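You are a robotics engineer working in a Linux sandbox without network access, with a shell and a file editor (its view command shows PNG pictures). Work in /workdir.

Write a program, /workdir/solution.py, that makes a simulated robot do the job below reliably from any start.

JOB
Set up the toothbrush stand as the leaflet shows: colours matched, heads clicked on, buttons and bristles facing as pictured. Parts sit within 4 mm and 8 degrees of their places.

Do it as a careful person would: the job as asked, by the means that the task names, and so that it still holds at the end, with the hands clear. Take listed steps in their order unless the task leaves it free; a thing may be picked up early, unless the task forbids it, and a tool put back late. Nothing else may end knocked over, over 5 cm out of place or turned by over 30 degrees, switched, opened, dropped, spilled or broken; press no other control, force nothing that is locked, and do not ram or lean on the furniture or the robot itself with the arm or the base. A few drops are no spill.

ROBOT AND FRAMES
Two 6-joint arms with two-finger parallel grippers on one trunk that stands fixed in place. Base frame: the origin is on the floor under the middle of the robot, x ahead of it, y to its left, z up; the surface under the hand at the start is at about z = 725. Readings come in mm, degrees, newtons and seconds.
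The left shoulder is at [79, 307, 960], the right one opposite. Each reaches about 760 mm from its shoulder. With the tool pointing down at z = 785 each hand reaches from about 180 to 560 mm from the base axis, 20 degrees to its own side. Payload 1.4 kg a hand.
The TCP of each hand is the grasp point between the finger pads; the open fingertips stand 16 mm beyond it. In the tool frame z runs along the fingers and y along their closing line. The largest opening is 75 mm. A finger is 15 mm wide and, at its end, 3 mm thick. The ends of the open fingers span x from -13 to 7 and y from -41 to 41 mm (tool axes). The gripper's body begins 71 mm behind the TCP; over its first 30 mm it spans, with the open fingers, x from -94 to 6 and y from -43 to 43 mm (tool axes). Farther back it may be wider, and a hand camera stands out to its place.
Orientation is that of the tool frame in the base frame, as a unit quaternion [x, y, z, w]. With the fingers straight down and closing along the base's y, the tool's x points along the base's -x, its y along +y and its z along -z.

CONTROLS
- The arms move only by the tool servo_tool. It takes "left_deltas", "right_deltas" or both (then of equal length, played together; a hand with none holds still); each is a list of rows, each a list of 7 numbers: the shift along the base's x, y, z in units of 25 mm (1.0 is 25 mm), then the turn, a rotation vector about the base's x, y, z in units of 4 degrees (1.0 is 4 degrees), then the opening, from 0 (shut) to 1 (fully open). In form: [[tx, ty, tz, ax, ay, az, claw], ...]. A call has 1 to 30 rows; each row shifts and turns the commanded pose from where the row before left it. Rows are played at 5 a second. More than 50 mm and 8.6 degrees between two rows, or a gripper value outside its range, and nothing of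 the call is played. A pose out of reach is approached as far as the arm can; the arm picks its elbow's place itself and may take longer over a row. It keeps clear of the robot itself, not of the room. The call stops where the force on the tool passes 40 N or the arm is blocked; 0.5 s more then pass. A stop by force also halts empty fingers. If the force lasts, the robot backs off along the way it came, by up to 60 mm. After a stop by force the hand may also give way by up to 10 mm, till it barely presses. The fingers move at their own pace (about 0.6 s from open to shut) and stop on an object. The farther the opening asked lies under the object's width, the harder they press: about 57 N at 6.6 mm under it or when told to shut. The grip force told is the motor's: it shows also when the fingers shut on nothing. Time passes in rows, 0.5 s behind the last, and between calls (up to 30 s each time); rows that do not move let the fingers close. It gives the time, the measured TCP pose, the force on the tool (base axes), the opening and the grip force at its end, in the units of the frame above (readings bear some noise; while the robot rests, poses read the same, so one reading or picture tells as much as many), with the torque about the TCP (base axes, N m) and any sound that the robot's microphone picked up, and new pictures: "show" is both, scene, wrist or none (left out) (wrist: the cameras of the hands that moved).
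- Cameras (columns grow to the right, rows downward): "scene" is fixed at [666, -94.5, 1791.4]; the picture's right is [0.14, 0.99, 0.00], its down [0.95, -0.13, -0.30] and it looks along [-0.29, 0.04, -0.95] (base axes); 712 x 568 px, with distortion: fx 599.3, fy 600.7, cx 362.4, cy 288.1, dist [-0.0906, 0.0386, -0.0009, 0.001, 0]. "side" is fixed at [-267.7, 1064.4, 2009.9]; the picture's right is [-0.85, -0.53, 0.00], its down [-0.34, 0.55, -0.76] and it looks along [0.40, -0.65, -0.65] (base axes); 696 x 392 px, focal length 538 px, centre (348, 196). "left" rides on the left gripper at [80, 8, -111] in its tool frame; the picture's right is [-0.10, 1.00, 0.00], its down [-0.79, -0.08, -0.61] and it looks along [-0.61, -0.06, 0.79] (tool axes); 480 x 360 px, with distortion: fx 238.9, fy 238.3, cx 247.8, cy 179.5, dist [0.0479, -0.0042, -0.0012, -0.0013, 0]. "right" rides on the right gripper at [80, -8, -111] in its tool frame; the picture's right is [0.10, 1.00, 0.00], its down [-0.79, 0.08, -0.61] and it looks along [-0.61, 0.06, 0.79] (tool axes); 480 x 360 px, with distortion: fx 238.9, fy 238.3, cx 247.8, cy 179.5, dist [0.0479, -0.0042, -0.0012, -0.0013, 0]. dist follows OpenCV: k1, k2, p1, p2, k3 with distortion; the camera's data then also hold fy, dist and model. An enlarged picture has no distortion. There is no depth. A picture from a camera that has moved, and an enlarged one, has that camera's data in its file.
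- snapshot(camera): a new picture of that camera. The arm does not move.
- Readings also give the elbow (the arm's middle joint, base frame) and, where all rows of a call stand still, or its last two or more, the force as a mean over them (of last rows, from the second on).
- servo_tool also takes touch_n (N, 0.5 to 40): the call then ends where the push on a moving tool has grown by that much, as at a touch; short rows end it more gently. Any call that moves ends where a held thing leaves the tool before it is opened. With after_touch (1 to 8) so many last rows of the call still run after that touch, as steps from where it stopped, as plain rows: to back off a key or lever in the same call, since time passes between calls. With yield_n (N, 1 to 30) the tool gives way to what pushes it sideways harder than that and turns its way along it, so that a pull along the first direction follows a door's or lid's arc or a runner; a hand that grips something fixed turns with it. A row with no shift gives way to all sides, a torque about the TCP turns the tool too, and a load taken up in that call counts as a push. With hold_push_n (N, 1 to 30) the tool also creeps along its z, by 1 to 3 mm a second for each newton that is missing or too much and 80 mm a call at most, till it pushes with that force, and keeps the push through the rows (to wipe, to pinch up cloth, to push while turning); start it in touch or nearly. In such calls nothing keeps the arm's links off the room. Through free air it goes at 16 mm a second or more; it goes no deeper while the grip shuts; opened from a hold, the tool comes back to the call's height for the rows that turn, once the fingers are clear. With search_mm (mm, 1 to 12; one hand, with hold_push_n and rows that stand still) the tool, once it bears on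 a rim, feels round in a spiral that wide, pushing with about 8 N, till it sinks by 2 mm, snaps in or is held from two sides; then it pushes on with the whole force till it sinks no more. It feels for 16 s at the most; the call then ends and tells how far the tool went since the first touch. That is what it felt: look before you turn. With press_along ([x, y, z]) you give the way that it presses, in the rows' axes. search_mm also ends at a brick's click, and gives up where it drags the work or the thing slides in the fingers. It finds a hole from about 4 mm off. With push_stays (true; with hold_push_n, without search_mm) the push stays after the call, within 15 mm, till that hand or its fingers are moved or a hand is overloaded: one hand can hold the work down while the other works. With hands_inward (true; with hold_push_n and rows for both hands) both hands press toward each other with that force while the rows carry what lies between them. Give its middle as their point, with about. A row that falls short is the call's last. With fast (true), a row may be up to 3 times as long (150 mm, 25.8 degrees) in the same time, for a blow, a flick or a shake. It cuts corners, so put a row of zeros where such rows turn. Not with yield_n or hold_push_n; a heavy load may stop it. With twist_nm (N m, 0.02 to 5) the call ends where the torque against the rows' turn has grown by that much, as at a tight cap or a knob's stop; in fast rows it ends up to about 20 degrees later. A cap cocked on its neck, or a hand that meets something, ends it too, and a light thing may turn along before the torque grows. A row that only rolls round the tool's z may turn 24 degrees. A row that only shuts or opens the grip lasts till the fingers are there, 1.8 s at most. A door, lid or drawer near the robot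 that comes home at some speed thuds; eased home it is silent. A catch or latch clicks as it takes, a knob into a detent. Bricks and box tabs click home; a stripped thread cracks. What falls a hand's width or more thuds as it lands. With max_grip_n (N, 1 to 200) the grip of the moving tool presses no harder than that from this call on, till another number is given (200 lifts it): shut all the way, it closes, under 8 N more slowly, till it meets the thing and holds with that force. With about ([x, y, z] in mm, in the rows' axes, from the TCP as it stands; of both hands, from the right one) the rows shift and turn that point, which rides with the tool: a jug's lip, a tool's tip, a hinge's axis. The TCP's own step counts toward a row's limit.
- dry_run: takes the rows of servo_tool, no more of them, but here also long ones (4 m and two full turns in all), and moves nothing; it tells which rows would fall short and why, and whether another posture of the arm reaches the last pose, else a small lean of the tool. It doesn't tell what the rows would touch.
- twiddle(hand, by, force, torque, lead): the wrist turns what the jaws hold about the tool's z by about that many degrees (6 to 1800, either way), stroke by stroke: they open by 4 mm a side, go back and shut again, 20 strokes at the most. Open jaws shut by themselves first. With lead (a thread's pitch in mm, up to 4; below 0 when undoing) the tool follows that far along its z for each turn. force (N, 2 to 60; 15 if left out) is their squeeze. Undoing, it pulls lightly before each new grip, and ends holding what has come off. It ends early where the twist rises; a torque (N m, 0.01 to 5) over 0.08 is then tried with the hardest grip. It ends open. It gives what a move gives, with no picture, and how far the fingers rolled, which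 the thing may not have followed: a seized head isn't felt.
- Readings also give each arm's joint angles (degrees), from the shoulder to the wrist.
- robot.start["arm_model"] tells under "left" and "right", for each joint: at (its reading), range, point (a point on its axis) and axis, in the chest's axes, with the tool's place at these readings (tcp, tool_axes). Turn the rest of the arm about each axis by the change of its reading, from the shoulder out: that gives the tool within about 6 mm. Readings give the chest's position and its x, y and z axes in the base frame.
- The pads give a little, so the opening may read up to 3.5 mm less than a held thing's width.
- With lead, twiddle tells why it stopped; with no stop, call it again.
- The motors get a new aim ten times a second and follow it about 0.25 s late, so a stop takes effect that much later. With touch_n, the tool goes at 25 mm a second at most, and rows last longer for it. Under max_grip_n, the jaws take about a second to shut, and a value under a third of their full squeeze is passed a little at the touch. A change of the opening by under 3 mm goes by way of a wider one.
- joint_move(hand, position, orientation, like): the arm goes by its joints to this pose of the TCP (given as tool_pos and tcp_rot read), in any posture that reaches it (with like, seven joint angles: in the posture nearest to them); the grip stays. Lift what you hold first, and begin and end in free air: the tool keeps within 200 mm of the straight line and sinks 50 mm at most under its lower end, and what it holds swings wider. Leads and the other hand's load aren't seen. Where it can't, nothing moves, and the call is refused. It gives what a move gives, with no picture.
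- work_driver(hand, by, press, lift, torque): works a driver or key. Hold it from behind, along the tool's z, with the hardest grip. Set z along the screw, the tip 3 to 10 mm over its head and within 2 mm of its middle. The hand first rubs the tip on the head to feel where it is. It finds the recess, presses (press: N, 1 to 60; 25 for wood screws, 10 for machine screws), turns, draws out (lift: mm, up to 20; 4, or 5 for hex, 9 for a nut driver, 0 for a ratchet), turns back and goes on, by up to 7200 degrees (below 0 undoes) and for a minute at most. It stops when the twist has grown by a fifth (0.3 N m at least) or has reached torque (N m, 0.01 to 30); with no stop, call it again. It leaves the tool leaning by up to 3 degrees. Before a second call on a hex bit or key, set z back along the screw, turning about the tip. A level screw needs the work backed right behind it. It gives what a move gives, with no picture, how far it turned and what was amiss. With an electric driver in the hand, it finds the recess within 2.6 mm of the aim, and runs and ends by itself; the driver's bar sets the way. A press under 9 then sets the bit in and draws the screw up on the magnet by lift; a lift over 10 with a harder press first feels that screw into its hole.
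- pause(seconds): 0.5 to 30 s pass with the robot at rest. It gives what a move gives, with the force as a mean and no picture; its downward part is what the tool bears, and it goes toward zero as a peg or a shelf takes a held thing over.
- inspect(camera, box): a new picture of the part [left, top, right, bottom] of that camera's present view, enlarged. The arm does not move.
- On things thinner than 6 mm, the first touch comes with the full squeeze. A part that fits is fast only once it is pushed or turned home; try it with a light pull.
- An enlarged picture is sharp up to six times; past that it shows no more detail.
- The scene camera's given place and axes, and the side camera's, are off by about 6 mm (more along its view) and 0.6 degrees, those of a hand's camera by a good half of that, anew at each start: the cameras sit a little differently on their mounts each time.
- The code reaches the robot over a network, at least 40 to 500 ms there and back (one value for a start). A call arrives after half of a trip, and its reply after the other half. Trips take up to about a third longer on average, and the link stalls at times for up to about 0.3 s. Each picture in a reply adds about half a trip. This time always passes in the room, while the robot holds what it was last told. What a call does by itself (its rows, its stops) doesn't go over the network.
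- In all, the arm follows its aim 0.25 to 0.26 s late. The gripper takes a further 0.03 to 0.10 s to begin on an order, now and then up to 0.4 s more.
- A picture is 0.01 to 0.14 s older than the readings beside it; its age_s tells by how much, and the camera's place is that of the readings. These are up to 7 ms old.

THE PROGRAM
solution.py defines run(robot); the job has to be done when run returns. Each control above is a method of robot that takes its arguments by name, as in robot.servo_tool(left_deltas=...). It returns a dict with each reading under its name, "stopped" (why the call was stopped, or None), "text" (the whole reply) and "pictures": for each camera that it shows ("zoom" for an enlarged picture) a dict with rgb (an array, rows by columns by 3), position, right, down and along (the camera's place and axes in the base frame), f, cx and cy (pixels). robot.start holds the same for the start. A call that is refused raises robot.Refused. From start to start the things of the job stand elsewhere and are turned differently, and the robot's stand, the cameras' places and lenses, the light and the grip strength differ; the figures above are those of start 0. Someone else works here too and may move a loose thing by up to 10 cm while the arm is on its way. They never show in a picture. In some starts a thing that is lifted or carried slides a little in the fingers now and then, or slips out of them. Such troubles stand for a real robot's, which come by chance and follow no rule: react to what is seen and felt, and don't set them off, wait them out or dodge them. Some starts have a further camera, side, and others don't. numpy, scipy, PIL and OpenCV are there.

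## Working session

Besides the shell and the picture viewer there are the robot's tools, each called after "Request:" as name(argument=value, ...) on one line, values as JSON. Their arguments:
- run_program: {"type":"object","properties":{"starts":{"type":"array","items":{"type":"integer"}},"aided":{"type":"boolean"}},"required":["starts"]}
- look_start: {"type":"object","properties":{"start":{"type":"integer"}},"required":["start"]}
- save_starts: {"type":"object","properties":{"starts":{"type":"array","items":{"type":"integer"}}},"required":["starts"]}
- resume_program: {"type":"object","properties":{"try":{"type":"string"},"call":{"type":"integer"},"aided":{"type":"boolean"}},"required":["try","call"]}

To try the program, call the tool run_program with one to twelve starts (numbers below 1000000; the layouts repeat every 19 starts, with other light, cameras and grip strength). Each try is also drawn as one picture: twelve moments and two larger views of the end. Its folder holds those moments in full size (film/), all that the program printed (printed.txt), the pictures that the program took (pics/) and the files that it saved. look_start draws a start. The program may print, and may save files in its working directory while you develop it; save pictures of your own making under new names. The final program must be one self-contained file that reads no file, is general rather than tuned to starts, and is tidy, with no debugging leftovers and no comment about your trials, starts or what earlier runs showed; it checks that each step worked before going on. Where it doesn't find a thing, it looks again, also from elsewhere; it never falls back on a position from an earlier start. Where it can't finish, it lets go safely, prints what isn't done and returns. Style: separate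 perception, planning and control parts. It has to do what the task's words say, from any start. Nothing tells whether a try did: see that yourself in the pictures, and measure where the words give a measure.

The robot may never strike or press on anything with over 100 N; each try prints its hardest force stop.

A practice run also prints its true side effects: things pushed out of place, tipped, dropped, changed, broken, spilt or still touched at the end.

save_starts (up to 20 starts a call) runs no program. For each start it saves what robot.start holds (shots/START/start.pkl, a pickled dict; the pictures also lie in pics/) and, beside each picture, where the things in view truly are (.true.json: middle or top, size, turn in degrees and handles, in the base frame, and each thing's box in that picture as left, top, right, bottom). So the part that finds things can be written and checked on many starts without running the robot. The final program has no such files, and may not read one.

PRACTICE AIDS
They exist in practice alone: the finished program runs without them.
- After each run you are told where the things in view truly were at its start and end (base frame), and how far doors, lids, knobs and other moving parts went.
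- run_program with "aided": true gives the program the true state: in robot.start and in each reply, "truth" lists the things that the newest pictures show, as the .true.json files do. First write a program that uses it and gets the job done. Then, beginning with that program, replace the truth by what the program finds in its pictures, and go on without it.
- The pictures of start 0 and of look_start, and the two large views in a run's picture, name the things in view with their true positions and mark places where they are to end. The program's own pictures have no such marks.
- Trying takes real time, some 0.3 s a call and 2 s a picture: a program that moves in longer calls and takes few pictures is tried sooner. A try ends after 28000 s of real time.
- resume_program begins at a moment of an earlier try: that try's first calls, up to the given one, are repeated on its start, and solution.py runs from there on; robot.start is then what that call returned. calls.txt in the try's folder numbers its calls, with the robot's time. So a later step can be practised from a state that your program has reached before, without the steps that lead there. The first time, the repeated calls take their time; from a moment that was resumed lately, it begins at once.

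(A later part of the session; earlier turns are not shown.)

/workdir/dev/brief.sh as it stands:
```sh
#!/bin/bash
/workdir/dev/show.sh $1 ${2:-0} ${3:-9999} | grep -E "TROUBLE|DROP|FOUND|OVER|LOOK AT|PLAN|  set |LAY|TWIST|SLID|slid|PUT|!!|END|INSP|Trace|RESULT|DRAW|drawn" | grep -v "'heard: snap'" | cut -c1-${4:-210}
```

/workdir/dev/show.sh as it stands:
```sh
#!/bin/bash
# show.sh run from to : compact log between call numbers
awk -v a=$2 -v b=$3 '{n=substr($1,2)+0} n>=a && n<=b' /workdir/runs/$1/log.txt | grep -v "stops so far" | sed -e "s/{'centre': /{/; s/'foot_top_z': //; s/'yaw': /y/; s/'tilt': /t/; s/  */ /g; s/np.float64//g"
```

Request:
run_program(starts=[107,108,109,110], aided=true)

```text
start 107: the program ran to its end; ended at 867 s after 451 calls; force stops 0; side effects: none; picture: runs/021_start107/film.png
truly, at the start (base frame, mm): toothbrush stand middle [492.0, -55.0, 755.0], turned -95.0 degrees; toothbrush handle middle [297.0, 132.0, 805.0], turned -84.0 degrees; marker ring middle [249.0, -82.0, 729.0], turned -6.0 degrees; toothbrush handle middle [283.0, 261.0, 805.0], turned -84.0 degrees; marker ring middle [313.0, -407.0, 729.0], turned 49.0 degrees; toothbrush handle middle [290.0, 197.0, 805.0], turned -84.0 degrees; marker ring middle [390.0, 0.0, 729.0], turned 87.0 degrees; toothpaste dispenser middle [480.0, 166.0, 783.0], turned -122.0 degrees; rinsing beaker middle [502.0, -325.0, 763.0], turned 122.0 degrees; brush head middle [309.0, -188.0, 768.0], turned -96.0 degrees; brush head middle [303.0, -238.0, 768.0], turned -96.0 degrees; brush head middle [298.0, -288.0, 768.0], turned -96.0 degrees; handle holder middle [290.0, 197.0, 735.0], turned -84.0 degrees; brush head rack middle [278.0, -235.0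, 736.0], turned -96.0 degrees; leaflet middle [758.0, -49.0, 858.0], turned -96.0 degrees
truly, at the end (base frame, mm): toothbrush stand middle [466.0, -65.0, 755.0], turned -93.0 degrees; toothbrush handle middle [472.0, 51.0, 811.0], turned -94.0 degrees; marker ring middle [249.0, -82.0, 729.0], turned -6.0 degrees; toothbrush handle middle [468.0, -4.0, 811.0], turned -93.0 degrees; marker ring middle [313.0, -407.0, 729.0], turned 49.0 degrees; toothbrush handle middle [467.0, -58.0, 811.0], turned -93.0 degrees; marker ring middle [390.0, 0.0, 729.0], turned 87.0 degrees; toothpaste dispenser middle [480.0, 166.0, 783.0], turned -122.0 degrees; rinsing beaker middle [502.0, -325.0, 763.0], turned 122.0 degrees; brush head middle [469.0, 52.0, 903.0], turned -96.0 degrees; brush head middle [465.0, -4.0, 903.0], turned -92.0 degrees; brush head middle [298.0, -289.0, 768.0], turned -97.0 degrees; handle holder middle [289.0, 195.0, 735.0], turned -84.0 degrees; leaflet middle [758.0, -49.0, 858.0], turned -96.0 degrees; brush head rack middle [279.0, -236.0, 736.0], turned -97.0 degrees
Trouble: the second head is not where it was.
Trouble: the second head is not where it was.
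Trouble: the second head is not where it was.
Trouble: the second head is not where it was.

start 108: the program ran to its end; ended at 758 s after 364 calls; force stops 0; side effects: none; picture: runs/021_start108/film.png
truly, at the start (base frame, mm): toothbrush stand middle [584.0, 122.0, 755.0], turned 122.0 degrees; toothbrush handle middle [339.0, 269.0, 805.0], turned -106.0 degrees; marker ring middle [353.0, 7.0, 729.0], turned 84.0 degrees; toothbrush handle middle [375.0, 394.0, 805.0], turned -106.0 degrees; marker ring middle [696.0, -97.0, 729.0], turned -164.0 degrees; toothbrush handle middle [357.0, 331.0, 805.0], turned -106.0 degrees; marker ring middle [418.0, -195.0, 737.0], turned 57.0 degrees; toothpaste dispenser middle [509.0, 415.0, 783.0], turned -127.0 degrees; rinsing beaker middle [402.0, 159.0, 763.0], turned -72.0 degrees; brush head middle [487.0, -115.0, 768.0], turned -94.0 degrees; brush head middle [483.0, -165.0, 768.0], turned -94.0 degrees; brush head middle [479.0, -215.0, 768.0], turned -94.0 degrees; handle holder middle [357.0, 331.0, 735.0], turned -106.0 degrees; brush head rack middle [458.0, -163.0, 736.0], turned -94.0 degrees
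truly, at the end (base frame, mm): toothbrush stand middle [468.0, 74.0, 755.0], turned 5.0 degrees; toothbrush handle middle [350.0, 63.0, 811.0], turned 8.0 degrees; marker ring middle [335.0, -101.0, 729.0], turned 65.0 degrees; toothbrush handle middle [406.0, 68.0, 811.0], turned 5.0 degrees; marker ring middle [696.0, -97.0, 729.0], turned -164.0 degrees; toothbrush handle middle [460.0, 73.0, 811.0], turned 6.0 degrees; marker ring middle [418.0, -195.0, 737.0], turned 58.0 degrees; toothpaste dispenser middle [509.0, 415.0, 783.0], turned -127.0 degrees; rinsing beaker middle [402.0, 159.0, 763.0], turned -72.0 degrees; brush head middle [350.0, 60.0, 903.0], turned 6.0 degrees; brush head middle [406.0, 65.0, 903.0], turned 9.0 degrees; brush head middle [480.0, -213.0, 768.0], turned -94.0 degrees; handle holder middle [356.0, 331.0, 735.0], turned -106.0 degrees; brush head rack middle [458.0, -162.0, 736.0], turned -94.0 degrees; leaflet middle [824.0, 150.0, 858.0], turned -90.0 degrees
Trouble: the second head is not where it was.
Trouble: the second head is not where it was.
Trouble: the second head is not where it was.
Trouble: the second head is not where it was.

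start 109: the program ran to its end; ended at 711 s after 341 calls; force stops 0; side effects: none; picture: runs/021_start109/film.png
truly, at the start (base frame, mm): toothbrush stand middle [603.0, 3.0, 755.0], turned 15.0 degrees; toothbrush handle middle [432.0, 196.0, 805.0], turned -95.0 degrees; marker ring middle [525.0, -407.0, 729.0], turned -18.0 degrees; toothbrush handle middle [443.0, 325.0, 805.0], turned -95.0 degrees; marker ring middle [768.0, -346.0, 729.0], turned 80.0 degrees; toothbrush handle middle [437.0, 261.0, 805.0], turned -95.0 degrees; marker ring middle [556.0, -366.0, 729.0], turned 102.0 degrees; toothpaste dispenser middle [564.0, 234.0, 783.0], turned -67.0 degrees; rinsing beaker middle [642.0, -213.0, 763.0], turned -41.0 degrees; brush head middle [474.0, -181.0, 768.0], turned -74.0 degrees; brush head middle [488.0, -229.0, 768.0], turned -74.0 degrees; brush head middle [502.0, -277.0, 768.0], turned -74.0 degrees; handle holder middle [437.0, 261.0, 735.0], turned -95.0 degrees; brush head rack middle [464.0, -236.0, 736.0], turned -74.0 degrees
truly, at the end (base frame, mm): toothbrush stand middle [514.0, -59.0, 755.0], turned -37.0 degrees; toothbrush handle middle [420.0, 12.0, 811.0], turned -35.0 degrees; marker ring middle [525.0, -407.0, 729.0], turned -18.0 degrees; toothbrush handle middle [464.0, -21.0, 811.0], turned -37.0 degrees; marker ring middle [768.0, -346.0, 729.0], turned 80.0 degrees; toothbrush handle middle [508.0, -54.0, 811.0], turned -37.0 degrees; marker ring middle [556.0, -366.0, 729.0], turned 102.0 degrees; toothpaste dispenser middle [564.0, 234.0, 783.0], turned -67.0 degrees; rinsing beaker middle [642.0, -213.0, 763.0], turned -41.0 degrees; brush head middle [418.0, 10.0, 903.0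], turned -39.0 degrees; brush head middle [462.0, -23.0, 903.0], turned -37.0 degrees; brush head middle [502.0, -276.0, 768.0], turned -73.0 degrees; handle holder middle [437.0, 261.0, 735.0], turned -95.0 degrees; brush head rack middle [463.0, -236.0, 736.0], turned -73.0 degrees
Trouble: the second head is not where it was.
Trouble: the second head is not where it was.
Trouble: the second head is not where it was.
Trouble: the second head is not where it was.

start 110: the program ran to its end; ended at 826 s after 365 calls; force stops 0; side effects: none; picture: runs/021_start110/film.png
truly, at the start (base frame, mm): toothbrush stand middle [440.0, -96.0, 755.0], turned -76.0 degrees; toothbrush handle middle [324.0, 129.0, 805.0], turned -86.0 degrees; marker ring middle [281.0, -247.0, 729.0], turned 56.0 degrees; toothbrush handle middle [315.0, 258.0, 805.0], turned -86.0 degrees; marker ring middle [535.0, -474.0, 729.0], turned 29.0 degrees; toothbrush handle middle [320.0, 193.0, 805.0], turned -86.0 degrees; marker ring middle [550.0, -94.0, 729.0], turned 98.0 degrees; toothpaste dispenser middle [668.0, 162.0, 783.0], turned -52.0 degrees; rinsing beaker middle [598.0, -366.0, 763.0], turned 63.0 degrees; brush head middle [447.0, -313.0, 768.0], turned -103.0 degrees; brush head middle [436.0, -362.0, 768.0], turned -103.0 degrees; brush head middle [424.0, -411.0, 768.0], turned -103.0 degrees; handle holder middle [320.0, 193.0, 735.0], turned -86.0 degrees; brush head rack middle [411.0, -356.0, 736.0], turned -103.0 degrees
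truly, at the end (base frame, mm): toothbrush stand middle [440.0, -96.0, 755.0], turned -76.0 degrees; toothbrush handle middle [410.0, 18.0, 811.0], turned -77.0 degrees; marker ring middle [281.0, -247.0, 729.0], turned 56.0 degrees; toothbrush handle middle [425.0, -35.0, 811.0], turned -76.0 degrees; marker ring middle [535.0, -474.0, 729.0], turned 29.0 degrees; toothbrush handle middle [439.0, -88.0, 811.0], turned -76.0 degrees; marker ring middle [550.0, -94.0, 729.0], turned 98.0 degrees; toothpaste dispenser middle [668.0, 162.0, 783.0], turned -52.0 degrees; rinsing beaker middle [598.0, -366.0, 763.0], turned 63.0 degrees; brush head middle [407.0, 17.0, 903.0], turned -75.0 degrees; brush head middle [422.0, -36.0, 903.0], turned -74.0 degrees; brush head middle [425.0, -410.0, 768.0], turned -103.0 degrees; handle holder middle [319.0, 191.0, 735.0], turned -86.0 degrees; brush head rack middle [411.0, -355.0, 736.0], turned -103.0 degrees; leaflet middle [816.0, -131.0, 858.0], turned -91.0 degrees
Trouble: the second head is not where it was.
Trouble: the second head is not where it was.
Trouble: the second head is not where it was.
Trouble: the second head is not where it was.
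```

```bash
cd /workdir; for r in 107 108 109 110; do echo == $r; dev/brief.sh 021_start$r 0 9999 200 | grep -E "RESULT|TWIST|TROUBLE|PLAN.*head" ; done
```

```text
== 107
[151 359s] PLAN first head 1.7 left hd-16 t20 at[ 310. -197. 758.] 1s 
[320 595s] RESULT set handle -94.0 head {[472.0, 55.0, 903.0], y-164.0, t1, [867.0, 938.0]} belief -93 -166 True stand {'centre': [466.0, -65.0, 755.0], 'yaw': -93.0, 'tilt': 0, 'foot_top_z': [725.0, 
[320 595s] TWIST first head 0.2 left by 73.3 hd-76 t20 at[472. 45. 892.] {[472.0, 55.0, 903.0], y-164.0, t1, [867.0, 938.0]}
[346 653s] TWIST green handle 1.6 left by -8.3 hd-35 t60 at[473. 45. 843.] {[472.0, 52.0, 811.0], y-84.0, t0, [737.0, 885.0]}
[367 704s] RESULT done handle -94.0 head {[469.0, 52.0, 903.0], y-96.0, t0, [867.0, 938.0]} belief -93 -96 True stand {'centre': [466.0, -65.0, 755.0], 'yaw': -93.0, 'tilt': 0, 'foot_top_z': [725.0, 7
[367 704s] PLAN second head 3.2 right hd37 t-20 at[ 309. -247. 757.] 0s 
[373 723s] TROUBLE in grasp : the second head is not where it was
[374 723s] PLAN second head 3.1 right hd37 t-20 at[ 309. -247. 757.] 1s 
[379 733s] TROUBLE in grasp : the second head is not where it was
[380 733s] PLAN second head 3.1 right hd36 t-20 at[ 309. -247. 757.] 0s 
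[385 742s] TROUBLE in grasp : the second head is not where it was
[386 742s] PLAN second head 3.1 right hd36 t-20 at[ 309. -247. 757.] 1s 
[391 751s] TROUBLE in grasp : the second head is not where it was
[392 751s] RESULT set handle -93.0 head {[304.0, -239.0, 768.0], y-97.0, t0, [733.0, 804.0]} belief -92 -93 False stand {'centre': [466.0, -65.0, 755.0], 'yaw': -93.0, 'tilt': 0, 'foot_top_z': [725.0,
[399 771s] PLAN second head 2.7 right hd-26 t20 at[ 306. -248. 757.] 1s 
[451 862s] RESULT done handle -93.0 head {[465.0, -4.0, 903.0], y-92.0, t0, [867.0, 938.0]} belief -93 -92 True stand {'centre': [466.0, -65.0, 755.0], 'yaw': -93.0, 'tilt': 0, 'foot_top_z': [725.0, 7
== 108
[171 399s] PLAN first head 0.5 right hd-4 t20 at[ 485. -107. 759.] 1s 
[217 479s] RESULT set handle 5.0 head {[348.0, 63.0, 903.0], y-74.0, t0, [867.0, 938.0]} belief 4 -74 True stand {'centre': [468.0, 74.0, 755.0], 'yaw': 5.0, 'tilt': 0, 'foot_top_z': [725.0, 785.0]}
[217 479s] TWIST first head 0.2 right by 79.0 hd16 t20 at[344. 71. 892.] {[348.0, 63.0, 903.0], y-74.0, t0, [867.0, 938.0]}
[237 523s] TWIST green handle 1.4 left by -9.2 hd-55 t60 at[346. 71. 843.] {[351.0, 63.0, 811.0], y16.0, t0, [737.0, 885.0]}
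[261 579s] TWIST first head 0.2 right by 6.2 hd90 t19 at[345. 70. 892.] {[350.0, 60.0, 903.0], y0.0, t0, [867.0, 938.0]}
[281 617s] RESULT done handle 8.0 head {[350.0, 60.0, 903.0], y6.0, t0, [867.0, 938.0]} belief 7 7 True stand {'centre': [468.0, 74.0, 755.0], 'yaw': 5.0, 'tilt': 0, 'foot_top_z': [725.0, 785.0]}
[281 617s] PLAN second head 3.6 right hd106 t-20 at[ 482. -155. 758.] 1s 
[287 635s] TROUBLE in grasp : the second head is not where it was
[288 635s] PLAN second head 3.5 right hd106 t-20 at[ 482. -155. 758.] 0s 
[295 644s] TROUBLE in grasp : the second head is not where it was
[296 644s] PLAN second head 3.5 right hd106 t-20 at[ 482. -155. 758.] 0s 
[303 654s] TROUBLE in grasp : the second head is not where it was
[304 654s] PLAN second head 3.5 right hd96 t-20 at[ 483. -155. 758.] 0s 
[311 666s] TROUBLE in grasp : the second head is not where it was
[312 666s] RESULT set handle 5.0 head {[483.0, -165.0, 768.0], y-94.0, t0, [733.0, 804.0]} belief 5 -94 False stand {'centre': [468.0, 74.0, 755.0], 'yaw': 5.0, 'tilt': 0, 'foot_top_z': [725.0, 785.0]
[316 676s] PLAN second head 0.8 right hd-14 t20 at[ 482. -157. 758.] 1s 
[364 753s] RESULT done handle 5.0 head {[406.0, 65.0, 903.0], y9.0, t0, [867.0, 938.0]} belief 5 9 True stand {'centre': [468.0, 74.0, 755.0], 'yaw': 5.0, 'tilt': 0, 'foot_top_z': [725.0, 785.0]}
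== 109
[145 343s] PLAN first head 0.8 right hd17 t20 at[ 475. -183. 758.] 1s 
[186 425s] RESULT set handle -36.0 head {[418.0, 12.0, 903.0], y-116.0, t0, [867.0, 938.0]} belief -36 -116 True stand {'centre': [514.0, -59.0, 755.0], 'yaw': -37.0, 'tilt': 0, 'foot_top_z': [725.0, 
[186 425s] TWIST first head 0.3 right by 79.7 hd-16 t20 at[416. 9. 892.] {[418.0, 12.0, 903.0], y-116.0, t0, [867.0, 938.0]}
[211 478s] TWIST first head 0.1 right by 9.6 hd57 t20 at[416. 7. 892.] {[418.0, 9.0, 903.0], y-33.0, t0, [867.0, 938.0]}
[231 508s] TWIST green handle 1.4 left by -16.0 hd-30 t60 at[417. 8. 842.] {[420.0, 11.0, 811.0], y-20.0, t0, [737.0, 885.0]}
[258 570s] RESULT done handle -35.0 head {[418.0, 10.0, 903.0], y-39.0, t0, [867.0, 938.0]} belief -36 -39 True stand {'centre': [514.0, -59.0, 755.0], 'yaw': -37.0, 'tilt': 0, 'foot_top_z': [725.0, 7
[258 570s] PLAN second head 3.0 right hd83 t-20 at[ 490. -229. 757.] 0s 
[264 585s] TROUBLE in grasp : the second head is not where it was
[265 585s] PLAN second head 3.0 right hd83 t-20 at[ 489. -229. 757.] 0s 
[272 596s] TROUBLE in grasp : the second head is not where it was
[273 596s] PLAN second head 3.0 right hd83 t-20 at[ 489. -229. 757.] 0s 
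[278 604s] TROUBLE in grasp : the second head is not where it was
[279 604s] PLAN second head 3.0 right hd83 t-20 at[ 489. -229. 757.] 1s 
[286 615s] TROUBLE in grasp : the second head is not where it was
[287 615s] RESULT set handle -38.0 head {[487.0, -229.0, 768.0], y-73.0, t0, [733.0, 804.0]} belief -38 -77 False stand {'centre': [514.0, -59.0, 755.0], 'yaw': -37.0, 'tilt': 0, 'foot_top_z': [725.0,
[291 626s] PLAN second head 0.4 right hd17 t20 at[ 488. -231. 758.] 1s 
[341 707s] RESULT done handle -37.0 head {[462.0, -23.0, 903.0], y-37.0, t0, [867.0, 938.0]} belief -38 -37 True stand {'centre': [514.0, -59.0, 755.0], 'yaw': -37.0, 'tilt': 0, 'foot_top_z': [725.0, 
== 110
[87 216s] TWIST orange handle 0.0 left by 4.4 hd-40 t20 at[432. -51. 847.] {[425.0, -35.0, 811.0], y-80.0, t0, [737.0, 885.0]}
[147 344s] PLAN first head 1.8 right hd-14 t-0 at[ 456. -330. 757.] 1s 
[189 430s] RESULT set handle -75.0 head {[409.0, 21.0, 903.0], y-156.0, t1, [867.0, 939.0]} belief -75 -156 True stand {'centre': [440.0, -96.0, 755.0], 'yaw': -76.0, 'tilt': 0, 'foot_top_z': [725.0, 
[189 430s] TWIST first head 0.3 left by 80.2 hd-76 t20 at[417. 6. 892.] {[409.0, 21.0, 903.0], y-156.0, t1, [867.0, 939.0]}
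[210 500s] TWIST first head 0.1 right by 6.8 hd19 t20 at[416. 4. 892.] {[407.0, 17.0, 903.0], y-71.0, t0, [867.0, 938.0]}
[236 554s] TWIST green handle 1.5 left by -14.7 hd-21 t60 at[417. 4. 842.] {[410.0, 18.0, 811.0], y-60.0, t0, [737.0, 885.0]}
[262 606s] TWIST first head 0.1 right by 4.9 hd10 t20 at[416. 4. 892.] {[407.0, 17.0, 903.0], y-81.0, t0, [867.0, 938.0]}
[290 674s] RESULT done handle -77.0 head {[407.0, 17.0, 903.0], y-75.0, t0, [867.0, 938.0]} belief -77 -75 True stand {'centre': [440.0, -96.0, 755.0], 'yaw': -76.0, 'tilt': 0, 'foot_top_z': [725.0, 7
[290 674s] PLAN second head 2.8 right hd47 t-20 at[ 445. -377. 758.] 0s 
[298 709s] TROUBLE in grasp : the second head is not where it was
[299 709s] PLAN second head 2.8 right hd46 t-20 at[ 445. -376. 758.] 0s 
[306 720s] TROUBLE in grasp : the second head is not where it was
[307 720s] PLAN second head 2.8 right hd46 t-20 at[ 445. -376. 758.] 0s 
[314 732s] TROUBLE in grasp : the second head is not where it was
[315 732s] PLAN second head 2.8 right hd47 t-20 at[ 445. -376. 758.] 0s 
[322 743s] TROUBLE in grasp : the second head is not where it was
[323 743s] RESULT set handle -76.0 head {[436.0, -362.0, 768.0], y-103.0, t0, [733.0, 804.0]} belief -74 -103 False stand {'centre': [440.0, -96.0, 755.0], 'yaw': -76.0, 'tilt': 0, 'foot_top_z': [725.
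[328 758s] PLAN second head 0.4 right hd-17 t20 at[ 442. -378. 758.] 1s 
[365 822s] RESULT done handle -76.0 head {[422.0, -36.0, 903.0], y-74.0, t0, [867.0, 938.0]} belief -77 -75 True stand {'centre': [440.0, -96.0, 755.0], 'yaw': -76.0, 'tilt': 0, 'foot_top_z': [725.0, 
```

```bash
cd /workdir; dev/show.sh 021_start107 151 320 | grep -v " see " | cut -c1-200 | head -90
```

```text
[151 359s] LOOK AT purple handle [-0. -0.91 0.42] [467. -66. 812.] lean0 y-92 sd 0.8 {[467.0, -58.0, 811.0], y-93.0, t0, [737.0, 885.0]}
[151 359s] PLAN first head 1.7 left hd-16 t20 at[ 310. -197. 758.] 1s 
[161 394s] aligned [ 0.5 -1.1 4.1] [-0.5 -0.1 -0.1] 
[165 399s] aligned [-0.5 -1.2 3.1] [-0.3 -0.2 -0.2] 
[169 404s] aligned [ 0.1 0.9 -0.6] [0.2 0.2 0.2] 
[170 406s] gripped first head w 12.1 in hand [-0. -0.8 -0.6]
[172 408s] lifted hd80 t20 at[-0. -1. 25.] plan hd80 t20 at[-0. -1. 24.] {[309.0, -190.0, 797.0], y-93.0, t1, [762.0, 833.0]}
[172 408s] set 0.6 ('green handle', 'hd-93 t20 at[473. 45. 892.]', -80) 0s
[180 434s] second view ['right'] ['hd59 t47 at[303. 50. 921.]']
[181 436s] move rel [-1.2 -1. 25.8] rot [ 0.1 -0. 0. ] sd [0.9 1.3 1.1] 2.8 push -0.0 F [2.2, -1.1, 0.8] 
[184 439s] move rel [ 0.8 -0.3 23.4] rot [-0.1 -0. 0. ] sd [0.7 1.1 1. ] 2.8 push -0.0 F [1.0, -0.1, -0.7] 
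[187 443s] move rel [ 0.2 -0.3 24. ] rot [0.1 0.1 0.1] sd [0.7 1.1 0.9] 2.8 push -0.0 F [-0.7, -0.1, -0.8] 
[190 445s] move rel [ 0.1 0.7 27.4] rot [0. 0.3 0.1] sd [0.7 1.1 0.9] 2.8 push -0.0 F [-0.4, 0.8, -0.6] 
[193 449s] move rel [-0.2 -0.9 23.5] rot [-0.1 -0.3 0. ] sd [0.7 1.1 0.9] 2.8 push -0.0 F [-2.3, 0.4, -0.9] 
[195 449s] aligned [1.4 0.1 0.1] [ 0. -0.2 0. ] rel [ 1.5 -0.1 24.4] rot [-0. -0.2 -0. ] sd [0.3 0.7 0.8] 2.8
[196 453s] move rel [-0.4 2.6 18.3] rot [0.7 0.9 0.1] sd [0.8 1.1 0.9] 2.8 push -0.0 F [0.8, 0.0, 3.4] 
[197 454s] move rel [-1.8 2. 18. ] rot [ 0.9 1.1 -0.1] sd [0.8 1.1 0.9] 2.8 push 2.5 F [-0.9, -0.1, 5.5] 
[199 457s] move rel [-1.1 1.7 24.4] rot [ 0.7 1.1 -0.1] sd [0.8 1.1 0.9] 2.8 push -0.0 F [-0.2, 0.7, -0.2] 
[200 458s] move rel [ 0.6 0.9 24.5] rot [-0.1 -0. -0.2] sd [0.9 1.5 1.5] 3.0 push -0.0 F [2.7, -1.6, 1.4] 
[203 462s] move rel [-0.5 0.4 23.2] rot [ 0.2 0.1 -0. ] sd [0.7 1.3 1.1] 3.0 push -0.0 F [1.0, 0.0, 0.2] 
[206 464s] move rel [-0. 0.4 25.4] rot [ 0.2 0.1 -0. ] sd [0.7 1.2 1. ] 3.0 push -0.0 F [0.1, 0.7, -0.4] 
[209 467s] move rel [ 0.1 -0.1 27.2] rot [-0. 0.1 0. ] sd [0.7 1.1 0.9] 3.0 push -0.0 F [-0.3, 0.8, -0.1] 
[212 470s] move rel [ 0.2 0.3 26.1] rot [ 0. 0.1 -0. ] sd [0.7 1.1 0.9] 3.0 push -0.0 F [0.2, 0.6, 0.1] 
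[214 470s] aligned [ 1.5 1.4 -1.7] [ 0.1 0.1 -0. ] rel [ 1.6 1.2 26.2] rot [0.1 0.1 0. ] sd [0.3 0.8 0.8] 3.0
[215 475s] move rel [-3.4 2.4 18.9] rot [1. 1.4 0. ] sd [0.8 1.2 0.9] 3.1 push -0.0 F [0.4, 0.4, 4.4] 
[216 476s] move rel [-2.4 1.9 18.4] rot [0.8 1.3 0. ] sd [0.8 1.2 0.9] 3.1 push 2.5 F [-1.1, -0.5, 5.5] 
[218 479s] move rel [-3.3 0.9 23.7] rot [1. 1.4 0.1] sd [0.8 1.2 1. ] 3.1 push -0.0 F [-3.0, 1.1, -0.5] 
[219 480s] move rel [-0.1 0.7 23. ] rot [-0.2 0.1 0. ] sd [1. 1.6 1.5] 3.3 push -0.0 F [-1.0, 0.2, -0.3] 
[222 483s] move rel [ 1.2 1.6 24.6] rot [ 0.1 -0.1 -0. ] sd [0.7 1.3 1.1] 3.2 push -0.0 F [-2.6, 0.8, -0.8] 
[225 486s] move rel [-0.9 2. 26.7] rot [0.2 0.1 0. ] sd [0.7 1.2 1. ] 3.2 push -0.0 F [-0.5, 0.5, -0.7] 
[227 486s] aligned [-0.1 0.4 -2.1] [ 0.4 0.1 -0.1] rel [ 0.3 2.3 26.6] rot [0.4 0. 0.1] sd [0.3 0.9 0.9] 3.2
[228 491s] move rel [-2. 3.5 18.9] rot [0.6 1.1 0.2] sd [0.8 1.2 1. ] 3.2 push -0.0 F [-0.4, -0.3, 3.4] 
[229 492s] move rel [-3.2 2.8 18.6] rot [0.8 1.4 0.1] sd [0.8 1.2 1. ] 3.2 push 2.5 F [0.2, -0.1, 6.9] 
[231 495s] move rel [-2.3 1.7 24.9] rot [0.8 1.4 0.1] sd [0.8 1.3 1. ] 3.2 push -0.0 F [-0.6, -0.3, -1.0] 
[232 496s] move rel [ 1. -2.1 22.5] rot [-0.1 -0.3 0.2] sd [1. 1.6 1.6] 3.4 push -0.0 F [0.5, -0.2, -0.4] 
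[235 499s] move rel [ 0.2 -2. 21.6] rot [-0.3 -0.1 0.1] sd [0.7 1.4 1.2] 3.4 push -0.0 F [0.4, -0.2, 0.0] 
[238 502s] move rel [-1. -1.9 26.4] rot [0.1 0.1 0.2] sd [0.7 1.3 1.1] 3.4 push -0.0 F [-1.1, 1.1, 0.4] 
[241 506s] move rel [-1.1 -1.7 26.5] rot [0. 0.2 0.1] sd [0.6 1.2 1. ] 3.4 push -0.0 F [-0.7, -0.7, 1.0] 
[244 508s] move rel [ 0. -1.5 23.6] rot [ 0.1 0.2 -0.5] sd [0.7 1.2 0.9] 3.4 push -0.0 F [0.0, 0.4, 0.2] 
[246 508s] aligned [1.7 1.1 0.8] [0. 0.1 0.5] rel [ 1.5 -0.9 23.7] rot [ 0. 0.1 -0.5] sd [0.3 0.9 0.9] 3.4
[247 513s] move rel [-2.3 -0.6 13.8] rot [0.5 0.7 0. ] sd [0.8 1.2 0.9] 3.4 push -0.0 F [0.9, -0.4, 1.9] 
[248 514s] move rel [-1.4 -2.4 12.6] rot [ 0.1 0.2 -0.2] sd [0.8 1.2 1. ] 3.4 push 2.5 F [-0.4, 0.6, 2.2] 
[250 517s] move rel [-1.2 -3. 20.2] rot [ 0. -0.3 -0. ] sd [0.9 1.3 1. ] 3.4 push -0.0 F [-0.3, 0.1, 0.1] 
[251 518s] move rel [-1.8 -0.2 23.9] rot [ 0.2 -0.2 -0.2] sd [1. 1.6 1.5] 3.6 push -0.0 F [-0.9, 0.2, 0.0] 
[254 520s] move rel [-1.5 -0.1 24.7] rot [ 0. -0.2 -0.1] sd [0.6 1.2 1.1] 3.6 push -0.0 F [-0.6, -0.6, 0.3] 
[257 523s] move rel [-1.8 0.9 26.1] rot [ 0.1 -0.1 -0.1] sd [0.7 1.2 1. ] 3.6 push -0.0 F [0.2, 0.6, -0.5] 
[260 526s] move rel [-1.7 0.7 25.1] rot [ 0. -0.1 -0. ] sd [0.6 1.2 0.9] 3.6 push -0.0 F [-0.9, 0.5, -0.1] 
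[263 529s] move rel [-1.6 0.6 22.4] rot [-0. 0.1 -0.1] sd [0.7 1.2 0.9] 3.6 push -0.0 F [0.6, -0.5, 0.3] 
[265 529s] aligned [0.9 0.8 1.9] [-0. 0. 0.1] rel [-0.8 1. 22.6] rot [-0. 0. -0.1] sd [0.3 0.8 0.8] 3.6
[266 533s] move rel [-4.9 2.8 19. ] rot [ 0.8 1.3 -0.1] sd [0.7 1.2 0.9] 3.6 push -0.0 F [0.6, -0.5, 3.2] 
[267 534s] move rel [-5.1 2.5 18.5] rot [0.9 1.4 0.2] sd [0.8 1.2 0.9] 3.6 push 2.5 F [0.4, 0.8, 4.1] 
[269 537s] move rel [-5.6 3.9 24.3] rot [1.1 1.7 0.3] sd [0.8 1.2 1. ] 3.6 push -0.0 F [1.0, -1.0, 1.2] 
[270 538s] move rel [ 1.2 -0.7 23.7] rot [-0.2 0.1 0.1] sd [1. 1.6 1.5] 3.7 push -0.0 F [-0.6, 0.7, -0.1] 
[272 538s] aligned [0.3 0.1 0.5] [-0.3 0.1 -0.1] rel [ 2. -0.4 24. ] rot [-0.3 0.2 0.1] sd [0.4 1.1 1. ] 3.7
[273 542s] move rel [-0.1 2.2 18.9] rot [0.9 1.2 0.1] sd [0.8 1.4 1.1] 3.7 push -0.0 F [0.8, -0.1, 3.3] 
[274 544s] move rel [-0.6 2.1 18.4] rot [1. 1.4 0.1] sd [0.8 1.4 1.1] 3.7 push 2.5 F [0.4, 0.3, 5.7] 
[276 547s] move rel [ 0.2 2.5 26. ] rot [1.3 1.7 0.2] sd [0.9 1.4 1.2] 3.7 push -0.0 F [1.3, 0.4, 1.3] 
[277 548s] move rel [ 1.7 2.9 24.1] rot [-0.1 -0. -0. ] sd [1. 1.7 1.6] 3.9 push -0.0 F [-0.4, 1.2, -0.5] 
[280 551s] move rel [ 1.6 4.6 23.6] rot [ 0. -0.1 -0. ] sd [0.7 1.4 1.2] 3.9 push -0.0 F [0.2, -0.7, -0.4] 
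[283 554s] move rel [ 1.4 4.5 24.2] rot [ 0. -0.1 -0.1] sd [0.7 1.3 1. ] 3.9 push -0.0 F [-2.4, 2.2, 0.0] 
[286 557s] move rel [ 0.3 3. 24.1] rot [ 0.2 -0.1 0. ] sd [0.7 1.2 1. ] 3.9 push -0.0 F [1.0, -0.9, -0.1] 
[289 560s] move rel [ 0.2 2.3 24.1] rot [-0.2 -0. 0.4] sd [0.7 1.2 0.9] 3.9 push -0.0 F [-0.5, 0.2, -0.4] 
[291 560s] aligned [1. 0.2 0.1] [-0.2 0. -0.2] rel [ 1.6 3.4 24.4] rot [-0.2 0.1 0.2] sd [0.3 0.9 0.9] 3.9
[292 564s] move rel [-3.2 4.4 19.2] rot [0.8 1.4 0.3] sd [0.8 1.2 1. ] 3.9 push -0.0 F [1.3, -0.7, 3.2] 
[293 565s] move rel [-3.3 4.1 18.8] rot [0.6 1.2 0.2] sd [0.8 1.2 1. ] 3.9 push 2.5 F [-0.5, -0.6, 4.2] 
[295 568s] move rel [-4.7 1.9 23.3] rot [0.6 1.2 0.3] sd [0.8 1.2 1. ] 3.9 push -0.0 F [-0.4, -0.2, 0.2] 
[296 569s] move rel [-2.1 -3.9 26.6] rot [-0.2 0.2 -0.2] sd [1. 1.6 1.5] 4.0 push -0.0 F [-0.5, -0.1, -1.3] 
[299 572s] move rel [-0.5 -4.8 23.1] rot [-0.1 -0.2 0.1] sd [0.8 1.4 1.1] 4.0 push -0.0 F [0.7, 0.0, -0.9] 
[302 575s] move rel [-0.4 -4.6 24. ] rot [-0.1 -0.1 0. ] sd [0.7 1.2 1. ] 4.0 push -0.0 F [-0.1, 0.9, -0.3] 
[305 577s] move rel [-0.1 -3.8 24.3] rot [ 0. -0.3 -0.1] sd [0.6 1.2 0.9] 4.0 push -0.0 F [-0.3, -0.2, 0.7] 
[308 580s] move rel [-0.8 -3. 26.2] rot [ 0.2 0.4 -0. ] sd [0.7 1.2 0.9] 4.0 push -0.0 F [-0.3, -0.4, -0.7] 
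[310 580s] aligned [ 0.7 0.3 -2. ] [ 0.3 0.4 -0. ] rel [-0. -3. 26.5] rot [0.3 0.3 0. ] sd [0.3 0.9 0.8] 4.0
[311 584s] move rel [-2.3 -0.9 14.5] rot [0.6 0.9 0. ] sd [0.8 1.2 0.9] 4.0 push -0.0 F [0.7, -0.8, 2.0] 
[312 586s] move rel [-1.4 -2.9 11.2] rot [0.2 0.4 0. ] sd [0.8 1.2 1. ] 4.0 push 2.5 F [0.5, 0.3, 2.0] 
[313 587s] move rel [-3.3 -0.4 8. ] rot [0.8 1.1 0.1] sd [0.9 1.3 1. ] 4.0 push -0.0 F [-1.5, -0.3, 2.4] 
[314 590s] !! ['heard: snap']
[314 590s] move rel [-1.2 -4.3 0.2] rot [0.1 0.3 0.2] sd [0.9 1.3 1.1] 4.0 push 9.0 F [-1.0, 0.2, 8.5] heard: snap
[319 595s] PUT first head rel [-0.2 -0.1 -0.1] rot [0.4 0.3 6.7] sd [0.2 0.3 0.4] 2.4 {[472.0, 55.0, 903.0], y-164.0, t1, [867.0, 938.0]}
[320 595s] RESULT set handle -94.0 head {[472.0, 55.0, 903.0], y-164.0, t1, [867.0, 938.0]} belief -93 -166 True stand {'centre': [466.0, -65.0, 755.0], 'yaw': -93.0, 'tilt': 0, 'foot_top_z': [725.0, 
[320 595s] TWIST first head 0.2 left by 73.3 hd-76 t20 at[472. 45. 892.] {[472.0, 55.0, 903.0], y-164.0, t1, [867.0, 938.0]}
```

```bash
cd /workdir; ls runs/017_start101 runs/018_start107; cat runs/017_start101/printed.txt; for r in 017_start104 017_start105 017_start106 018_start107 018_start108 018_start109 018_start110; do echo == $r; cat runs/$r/printed.txt; done
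```

```text
runs/017_start101:
calls.pkl
calls.txt
film
film.png
log.txt
pics
printed.txt
solution.py
source.py
state_124.pkl
state_260.pkl
state_274.pkl
state_464.pkl
state_539.pkl
state_544.pkl
state_545.pkl
state_546.pkl
state_547.pkl
views.pkl

runs/018_start107:
calls.pkl
calls.txt
film
film.png
log.txt
ov
pics
printed.txt
solution.py
source.py
state_379.pkl
state_475.pkl
state_51.pkl
state_534.pkl
state_595.pkl
state_614.pkl
state_737.pkl
state_818.pkl
state_820.pkl
state_822.pkl
state_824.pkl
state_826.pkl
state_828.pkl
state_830.pkl
state_832.pkl
state_834.pkl
state_845.pkl
views.pkl
Trouble: injected drop of purple handle.
Trouble: injected drop of purple ring.
Trouble: the work has shifted.
Trouble: injected drop of third head.
Trouble: injected drop of dispenser.
Trouble: the hands can't bring the dispenser to its place.
Trouble: the hands can't bring the dispenser to its place.
Trouble: the hands can't bring the dispenser to its place.
Trouble: the hands can't bring the dispenser to its place.
Not done: dispenser.
== 017_start104
Trouble: the stand is not where it was.
Trouble: injected drop of beaker.
Trouble: the hands can't bring the beaker to its place.
Trouble: the hands can't bring the beaker to its place.
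Trouble: the hands can't bring the beaker to its place.
Trouble: the hands can't bring the beaker to its place.
Trouble: injected drop of orange handle.
Trouble: injected drop of orange ring.
Trouble: injected drop of first head.
Trouble: the first head is not to be found.
Trouble: stopped in row 30 (right hand): the arm was blocked; the commanded pose is now the measured one.
Trouble: stopped in row 30 (right hand): the arm was blocked; the commanded pose is now the measured one.
Trouble: the green handle is not where it was.
Trouble: the green handle is not to be found.
Trouble: the green handle is not to be found.
Trouble: the work has shifted.
Trouble: stopped in row 30 (right hand): the arm was blocked; the commanded pose is now the measured one.
Trouble: the work has shifted.
Trouble: the second head can't be turned to face the right way.
Trouble: the second head can't be turned to face the right way.
Trouble: the second head can't be turned to face the right way.
Trouble: the second head can't be turned to face the right way.
Trouble: a pose is out of the right arm's reach.
Trouble: a pose is out of the right arm's reach.
Trouble: a pose is out of the right arm's reach.
Trouble: a pose is out of the right arm's reach.
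Trouble: the hands can't bring the beaker to its place.
Trouble: the hands can't bring the beaker to its place.
Trouble: the hands can't bring the beaker to its place.
Trouble: the hands can't bring the beaker to its place.
Trouble: the work has shifted.
Trouble: the work has shifted.
Trouble: the work has shifted.
Trouble: the work has shifted.
Trouble: the work has shifted.
Trouble: the work has shifted.
Trouble: the work has shifted.
Trouble: the work has shifted.
Trouble: the hands can't bring the orange handle to its place.
Trouble: the hands can't bring the orange handle to its place.
Trouble: the hands can't bring the orange handle to its place.
Trouble: the hands can't bring the orange handle to its place.
Not done: green handle, orange handle, green ring, orange ring, first head, second head, third head, beaker.
== 017_start105
Trouble: injected drop of orange handle.
Trouble: the hands can't bring the orange handle to its place.
Trouble: the hands can't bring the orange handle to its place.
Trouble: the hands can't bring the orange handle to its place.
Trouble: the hands can't bring the orange handle to its place.
Trouble: injected drop of green ring.
Trouble: injected drop of third head.
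Trouble: the third head is not where it was.
Trouble: the hands can't bring the third head to its place.
Trouble: the hands can't bring the third head to its place.
Trouble: the hands can't bring the third head to its place.
Trouble: the hands can't bring the third head to its place.
Trouble: injected drop of beaker.
Trouble: the beaker is not where it was.
Trouble: the beaker is not where it was.
Not done: orange handle, orange ring, second head, third head.
== 017_start106
Trouble: injected drop of green handle.
Trouble: the work has shifted.
Trouble: injected drop of orange ring.
Trouble: injected drop of third head.
Trouble: the third head is not where it was.
Trouble: the fingers did not close well on the third head.
Trouble: the third head is not where it was.
Trouble: the third head is not to be found.
Trouble: the third head is not to be found.
Trouble: injected drop of dispenser.
Not done: third head.
== 018_start107
Trouble: injected drop of green handle.
Trouble: injected drop of first head.
Trouble: injected drop of third head.
Trouble: the third head is not to be found.
Trouble: the third head is not to be found.
Trouble: injected drop of dispenser.
Trouble: the work has shifted.
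Trouble: the work has shifted.
Trouble: no place for the beaker.
Trouble: no place for the beaker.
Trouble: no place for the beaker.
Trouble: no place for the beaker.
Trouble: no place for the beaker.
Trouble: no place for the beaker.
Trouble: no place for the beaker.
Trouble: no place for the beaker.
Trouble: the arm fell short of its way.
Not done: third head, beaker.
== 018_start108
Trouble: injected drop of beaker.
Trouble: injected drop of purple handle.
Trouble: the work has shifted.
Trouble: the work has shifted.
Trouble: injected drop of first head.
Trouble: the first head is not to be found.
Trouble: injected drop of second head.
Trouble: the orange ring is not to be found.
Trouble: stopped in row 30 (left hand): the held thing left the tool; the commanded pose is now the measured one.
Traceback (most recent call last):
  File "/workdir/dev/droptest.py", line 46, in run
    try: S.run(robot)
         ~~~~~^^^^^^^
  File "/workdir/src/90_job.py", line 216, in run
    Job(robot).run()
    ~~~~~~~~~~~~~~^^
  File "/workdir/src/90_job.py", line 207, in run
    self.fit_all()
    ~~~~~~~~~~~~^^
  File "/workdir/src/90_job.py", line 190, in fit_all
    if ready and thing not in self.given_up and not self.persist(lambda: self.advance(thing)):
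                                                    ~~~~~~~~~~~~^^^^^^^^^^^^^^^^^^^^^^^^^^^^^
  File "/workdir/src/90_job.py", line 149, in persist
    if not act():
           ~~~^^
  File "/workdir/src/90_job.py", line 190, in <lambda>
    if ready and thing not in self.given_up and not self.persist(lambda: self.advance(thing)):
                                                                         ~~~~~~~~~~~~^^^^^^^
  File "/workdir/src/90_job.py", line 137, in advance
    self.carry(thing, seat)
    ~~~~~~~~~~^^^^^^^^^^^^^
  File "/workdir/src/90_job.py", line 102, in carry
    self.worker.take(thing, *taking)
    ~~~~~~~~~~~~~~~~^^^^^^^^^^^^^^^^
  File "/workdir/dev/tracer.py", line 8, in g
    try: r=f(self,*a,**k)
           ~^^^^^^^^^^^^^
  File "/workdir/src/80_worker.py", line 212, in take
    self.grasp(thing, name, grasp)
    ~~~~~~~~~~^^^^^^^^^^^^^^^^^^^^
  File "/workdir/dev/tracer.py", line 8, in g
    try: r=f(self,*a,**k)
           ~^^^^^^^^^^^^^
  File "/workdir/src/80_worker.py", line 201, in grasp
    self.reach(thing, name, goal)
    ~~~~~~~~~~^^^^^^^^^^^^^^^^^^^
  File "/workdir/src/80_worker.py", line 175, in reach
    self.approach(name, lambda: goal(BACK_OFF), [thing])
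    ~~~~~~~~~~~~~^^^^^^^^^^^^^^^^^^^^^^^^^^^^^^^^^^^^^^^
  File "/workdir/dev/tracer.py", line 8, in g
    try: r=f(self,*a,**k)
           ~^^^^^^^^^^^^^
  File "/workdir/src/80_worker.py", line 65, in approach
    self.make_room(name, pose)
    ~~~~~~~~~~~~~~^^^^^^^^^^^^
  File "/workdir/src/80_worker.py", line 58, in make_room
    self.park(other.name)
    ~~~~~~~~~^^^^^^^^^^^^
  File "/workdir/src/80_worker.py", line 51, in park
    self.driver.play({name: self.way(name, posture(name, *PARKED))})
    ~~~~~~~~~~~~~~~~^^^^^^^^^^^^^^^^^^^^^^^^^^^^^^^^^^^^^^^^^^^^^^^^
  File "/workdir/dev/droptest.py", line 42, in p
    return play(d,paths,*a,**k)
  File "/workdir/src/70_driver.py", line 59, in play
    self.reply = self._call('servo_tool', **deltas, **options)
                 ~~~~~~~~~~^^^^^^^^^^^^^^^^^^^^^^^^^^^^^^^^^^^
  File "/workdir/src/70_driver.py", line 25, in _call
    return getattr(self.robot, control)(**arguments)
           ~~~~~~~~~~~~~~~~~~~~~~~~~~~~^^^^^^^^^^^^^
  File "/workdir/dev/harness.py", line 14, in call
    if s.clock>G.cap: raise RuntimeError('dev time cap')
                      ^^^^^^^^^^^^^^^^^^^^^^^^^^^^^^^^^^
RuntimeError: dev time cap

== 018_start109
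Trouble: injected drop of purple handle.
Trouble: the work has shifted.
Trouble: injected drop of first head.
Trouble: injected drop of second head.
Trouble: injected drop of beaker.
Trouble: a pose is out of the right arm's reach.
The stand is set up.
== 018_start110
Trouble: injected drop of orange handle.
Trouble: the work has shifted.
Trouble: injected drop of first head.
Trouble: the work has shifted.
Trouble: injected drop of second head.
Trouble: the work has shifted.
Trouble: injected drop of dispenser.
The stand is set up.
```

```bash
cd /workdir; grep -l -E "left the tool|no longer in the fingers" runs/*/log.txt runs/*/printed.txt runs/*/calls.txt 2>/dev/null; for f in $(grep -l -E "left the tool|no longer in the fingers" runs/*/log.txt); do echo == $f; grep -B8 -E "TROUBLE.*(left the tool|no longer in the fingers)" $f | grep -v " see " | cut -c1-220 | tail -6; done; cat runs/016_start101/printed.txt | head -5
```

```text
runs/010_start0/log.txt
runs/011_start0/log.txt
runs/013_start30/log.txt
runs/015_start38/log.txt
runs/018_start108/log.txt
runs/020_start108/log.txt
runs/013_start30/printed.txt
runs/015_start38/printed.txt
runs/016_start101/printed.txt
runs/018_start108/printed.txt
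runs/020_start108/printed.txt
== runs/010_start0/log.txt
== runs/011_start0/log.txt
== runs/013_start30/log.txt
[332 600s]     aligned [0.8 0.4 0.6] [ 0.  -0.1 -0.1] 
[333 601s]   gripped second head w 12.6 in hand [-0.2 -0.5  1.2]
[335 604s]   lifted hd90 t30 at[ 0. -2. 23.] plan hd90 t30 at[-0. -3. 24.] {'centre': [549.0, -202.0, 793.0], 'yaw': -83.0, 'tilt': 1, 'foot_top_z': [758.0, 829.0]}
[335 604s]   set 0.7 ('orange handle', 'hd100 t30 at[434.  48. 891.]') 0s
[336 609s]    !! stopped in row 19 (right hand): the held thing left the tool; the commanded pose is now the measured one ['stopped in row 19 (right hand): the held thing left the tool; the commanded pose is now the meas
[336 609s] TROUBLE in approach : stopped in row 19 (right hand): the held thing left the tool; the commanded pose is now the measured one
== runs/015_start38/log.txt
[333 698s]     aligned [-0.5  0.2  0.4] [0.1 0.2 0.2] 
[334 700s]   gripped third head w 12.6 in hand [-0.  -0.2  1.2]
[336 702s]   lifted hd90 t20 at[ 0. -1. 23.] plan hd90 t20 at[-0. -1. 24.] {'centre': [440.0, -420.0, 795.0], 'yaw': -90.0, 'tilt': 0, 'foot_top_z': [759.0, 830.0]}
[336 702s]   set 0.4 ('purple handle', 'hd12 t20 at[376. -75. 890.]', 0) 0s
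[337 709s]    !! stopped in row 22 (right hand): the held thing left the tool; the commanded pose is now the measured one ['heard: thud', 'stopped in row 22 (right hand): the held thing left the tool; the commanded pose 
[337 709s] TROUBLE in approach : stopped in row 22 (right hand): the held thing left the tool; the commanded pose is now the measured one
== runs/018_start108/log.txt
[842 1979s]   gripped dispenser w 26.1 in hand 
[844 1982s]   lifted hd-10 t-0 at[ 1. -0. 59.] plan hd-10 t0 at[ 0.  0. 60.] {'centre': [508.0, 415.0, 804.0], 'yaw': -127.0, 'tilt': 0, 'foot_top_z': [746.0, 863.0]}
[844 1982s]   set 0.0 ('stand', 'hd-56 t-0 at[349. -36. 796.]', 60) 0s
[846 1994s]    way left 39 6.2s
[847 2007s]    !! stopped in row 30 (left hand): the held thing left the tool; the commanded pose is now the measured one ['heard: thud', 'stopped in row 30 (left hand): the held thing left the tool; the commanded pose i
[847 2007s] TROUBLE in approach : stopped in row 30 (left hand): the held thing left the tool; the commanded pose is now the measured one
== runs/020_start108/log.txt
[258 561s]   gripped second head w 12.6 in hand [-0.1  0.9  0.1]
[260 564s]   lifted hd90 t19 at[ 0. -1. 24.] plan hd90 t20 at[-0. -1. 24.] {'centre': [484.0, -164.0, 794.0], 'yaw': -94.0, 'tilt': 0, 'foot_top_z': [759.0, 830.0]}
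[260 564s]   set 3.5 ('orange handle', 'hd3 t19 at[348. 106. 891.]', 10) 0s
[260 564s]    way left 46 7.2s
[263 587s]    !! stopped in row 17 (right hand): the held thing left the tool; the commanded pose is now the measured one ['stopped in row 17 (right hand): the held thing left the tool; the commanded pose is now the meas
[263 587s] TROUBLE in approach : stopped in row 17 (right hand): the held thing left the tool; the commanded pose is now the measured one
Trouble: the orange handle is no longer in the fingers.
Traceback (most recent call last):
  File "solution.py", line 2379, in persist
    if act():
       ~~~^^
```

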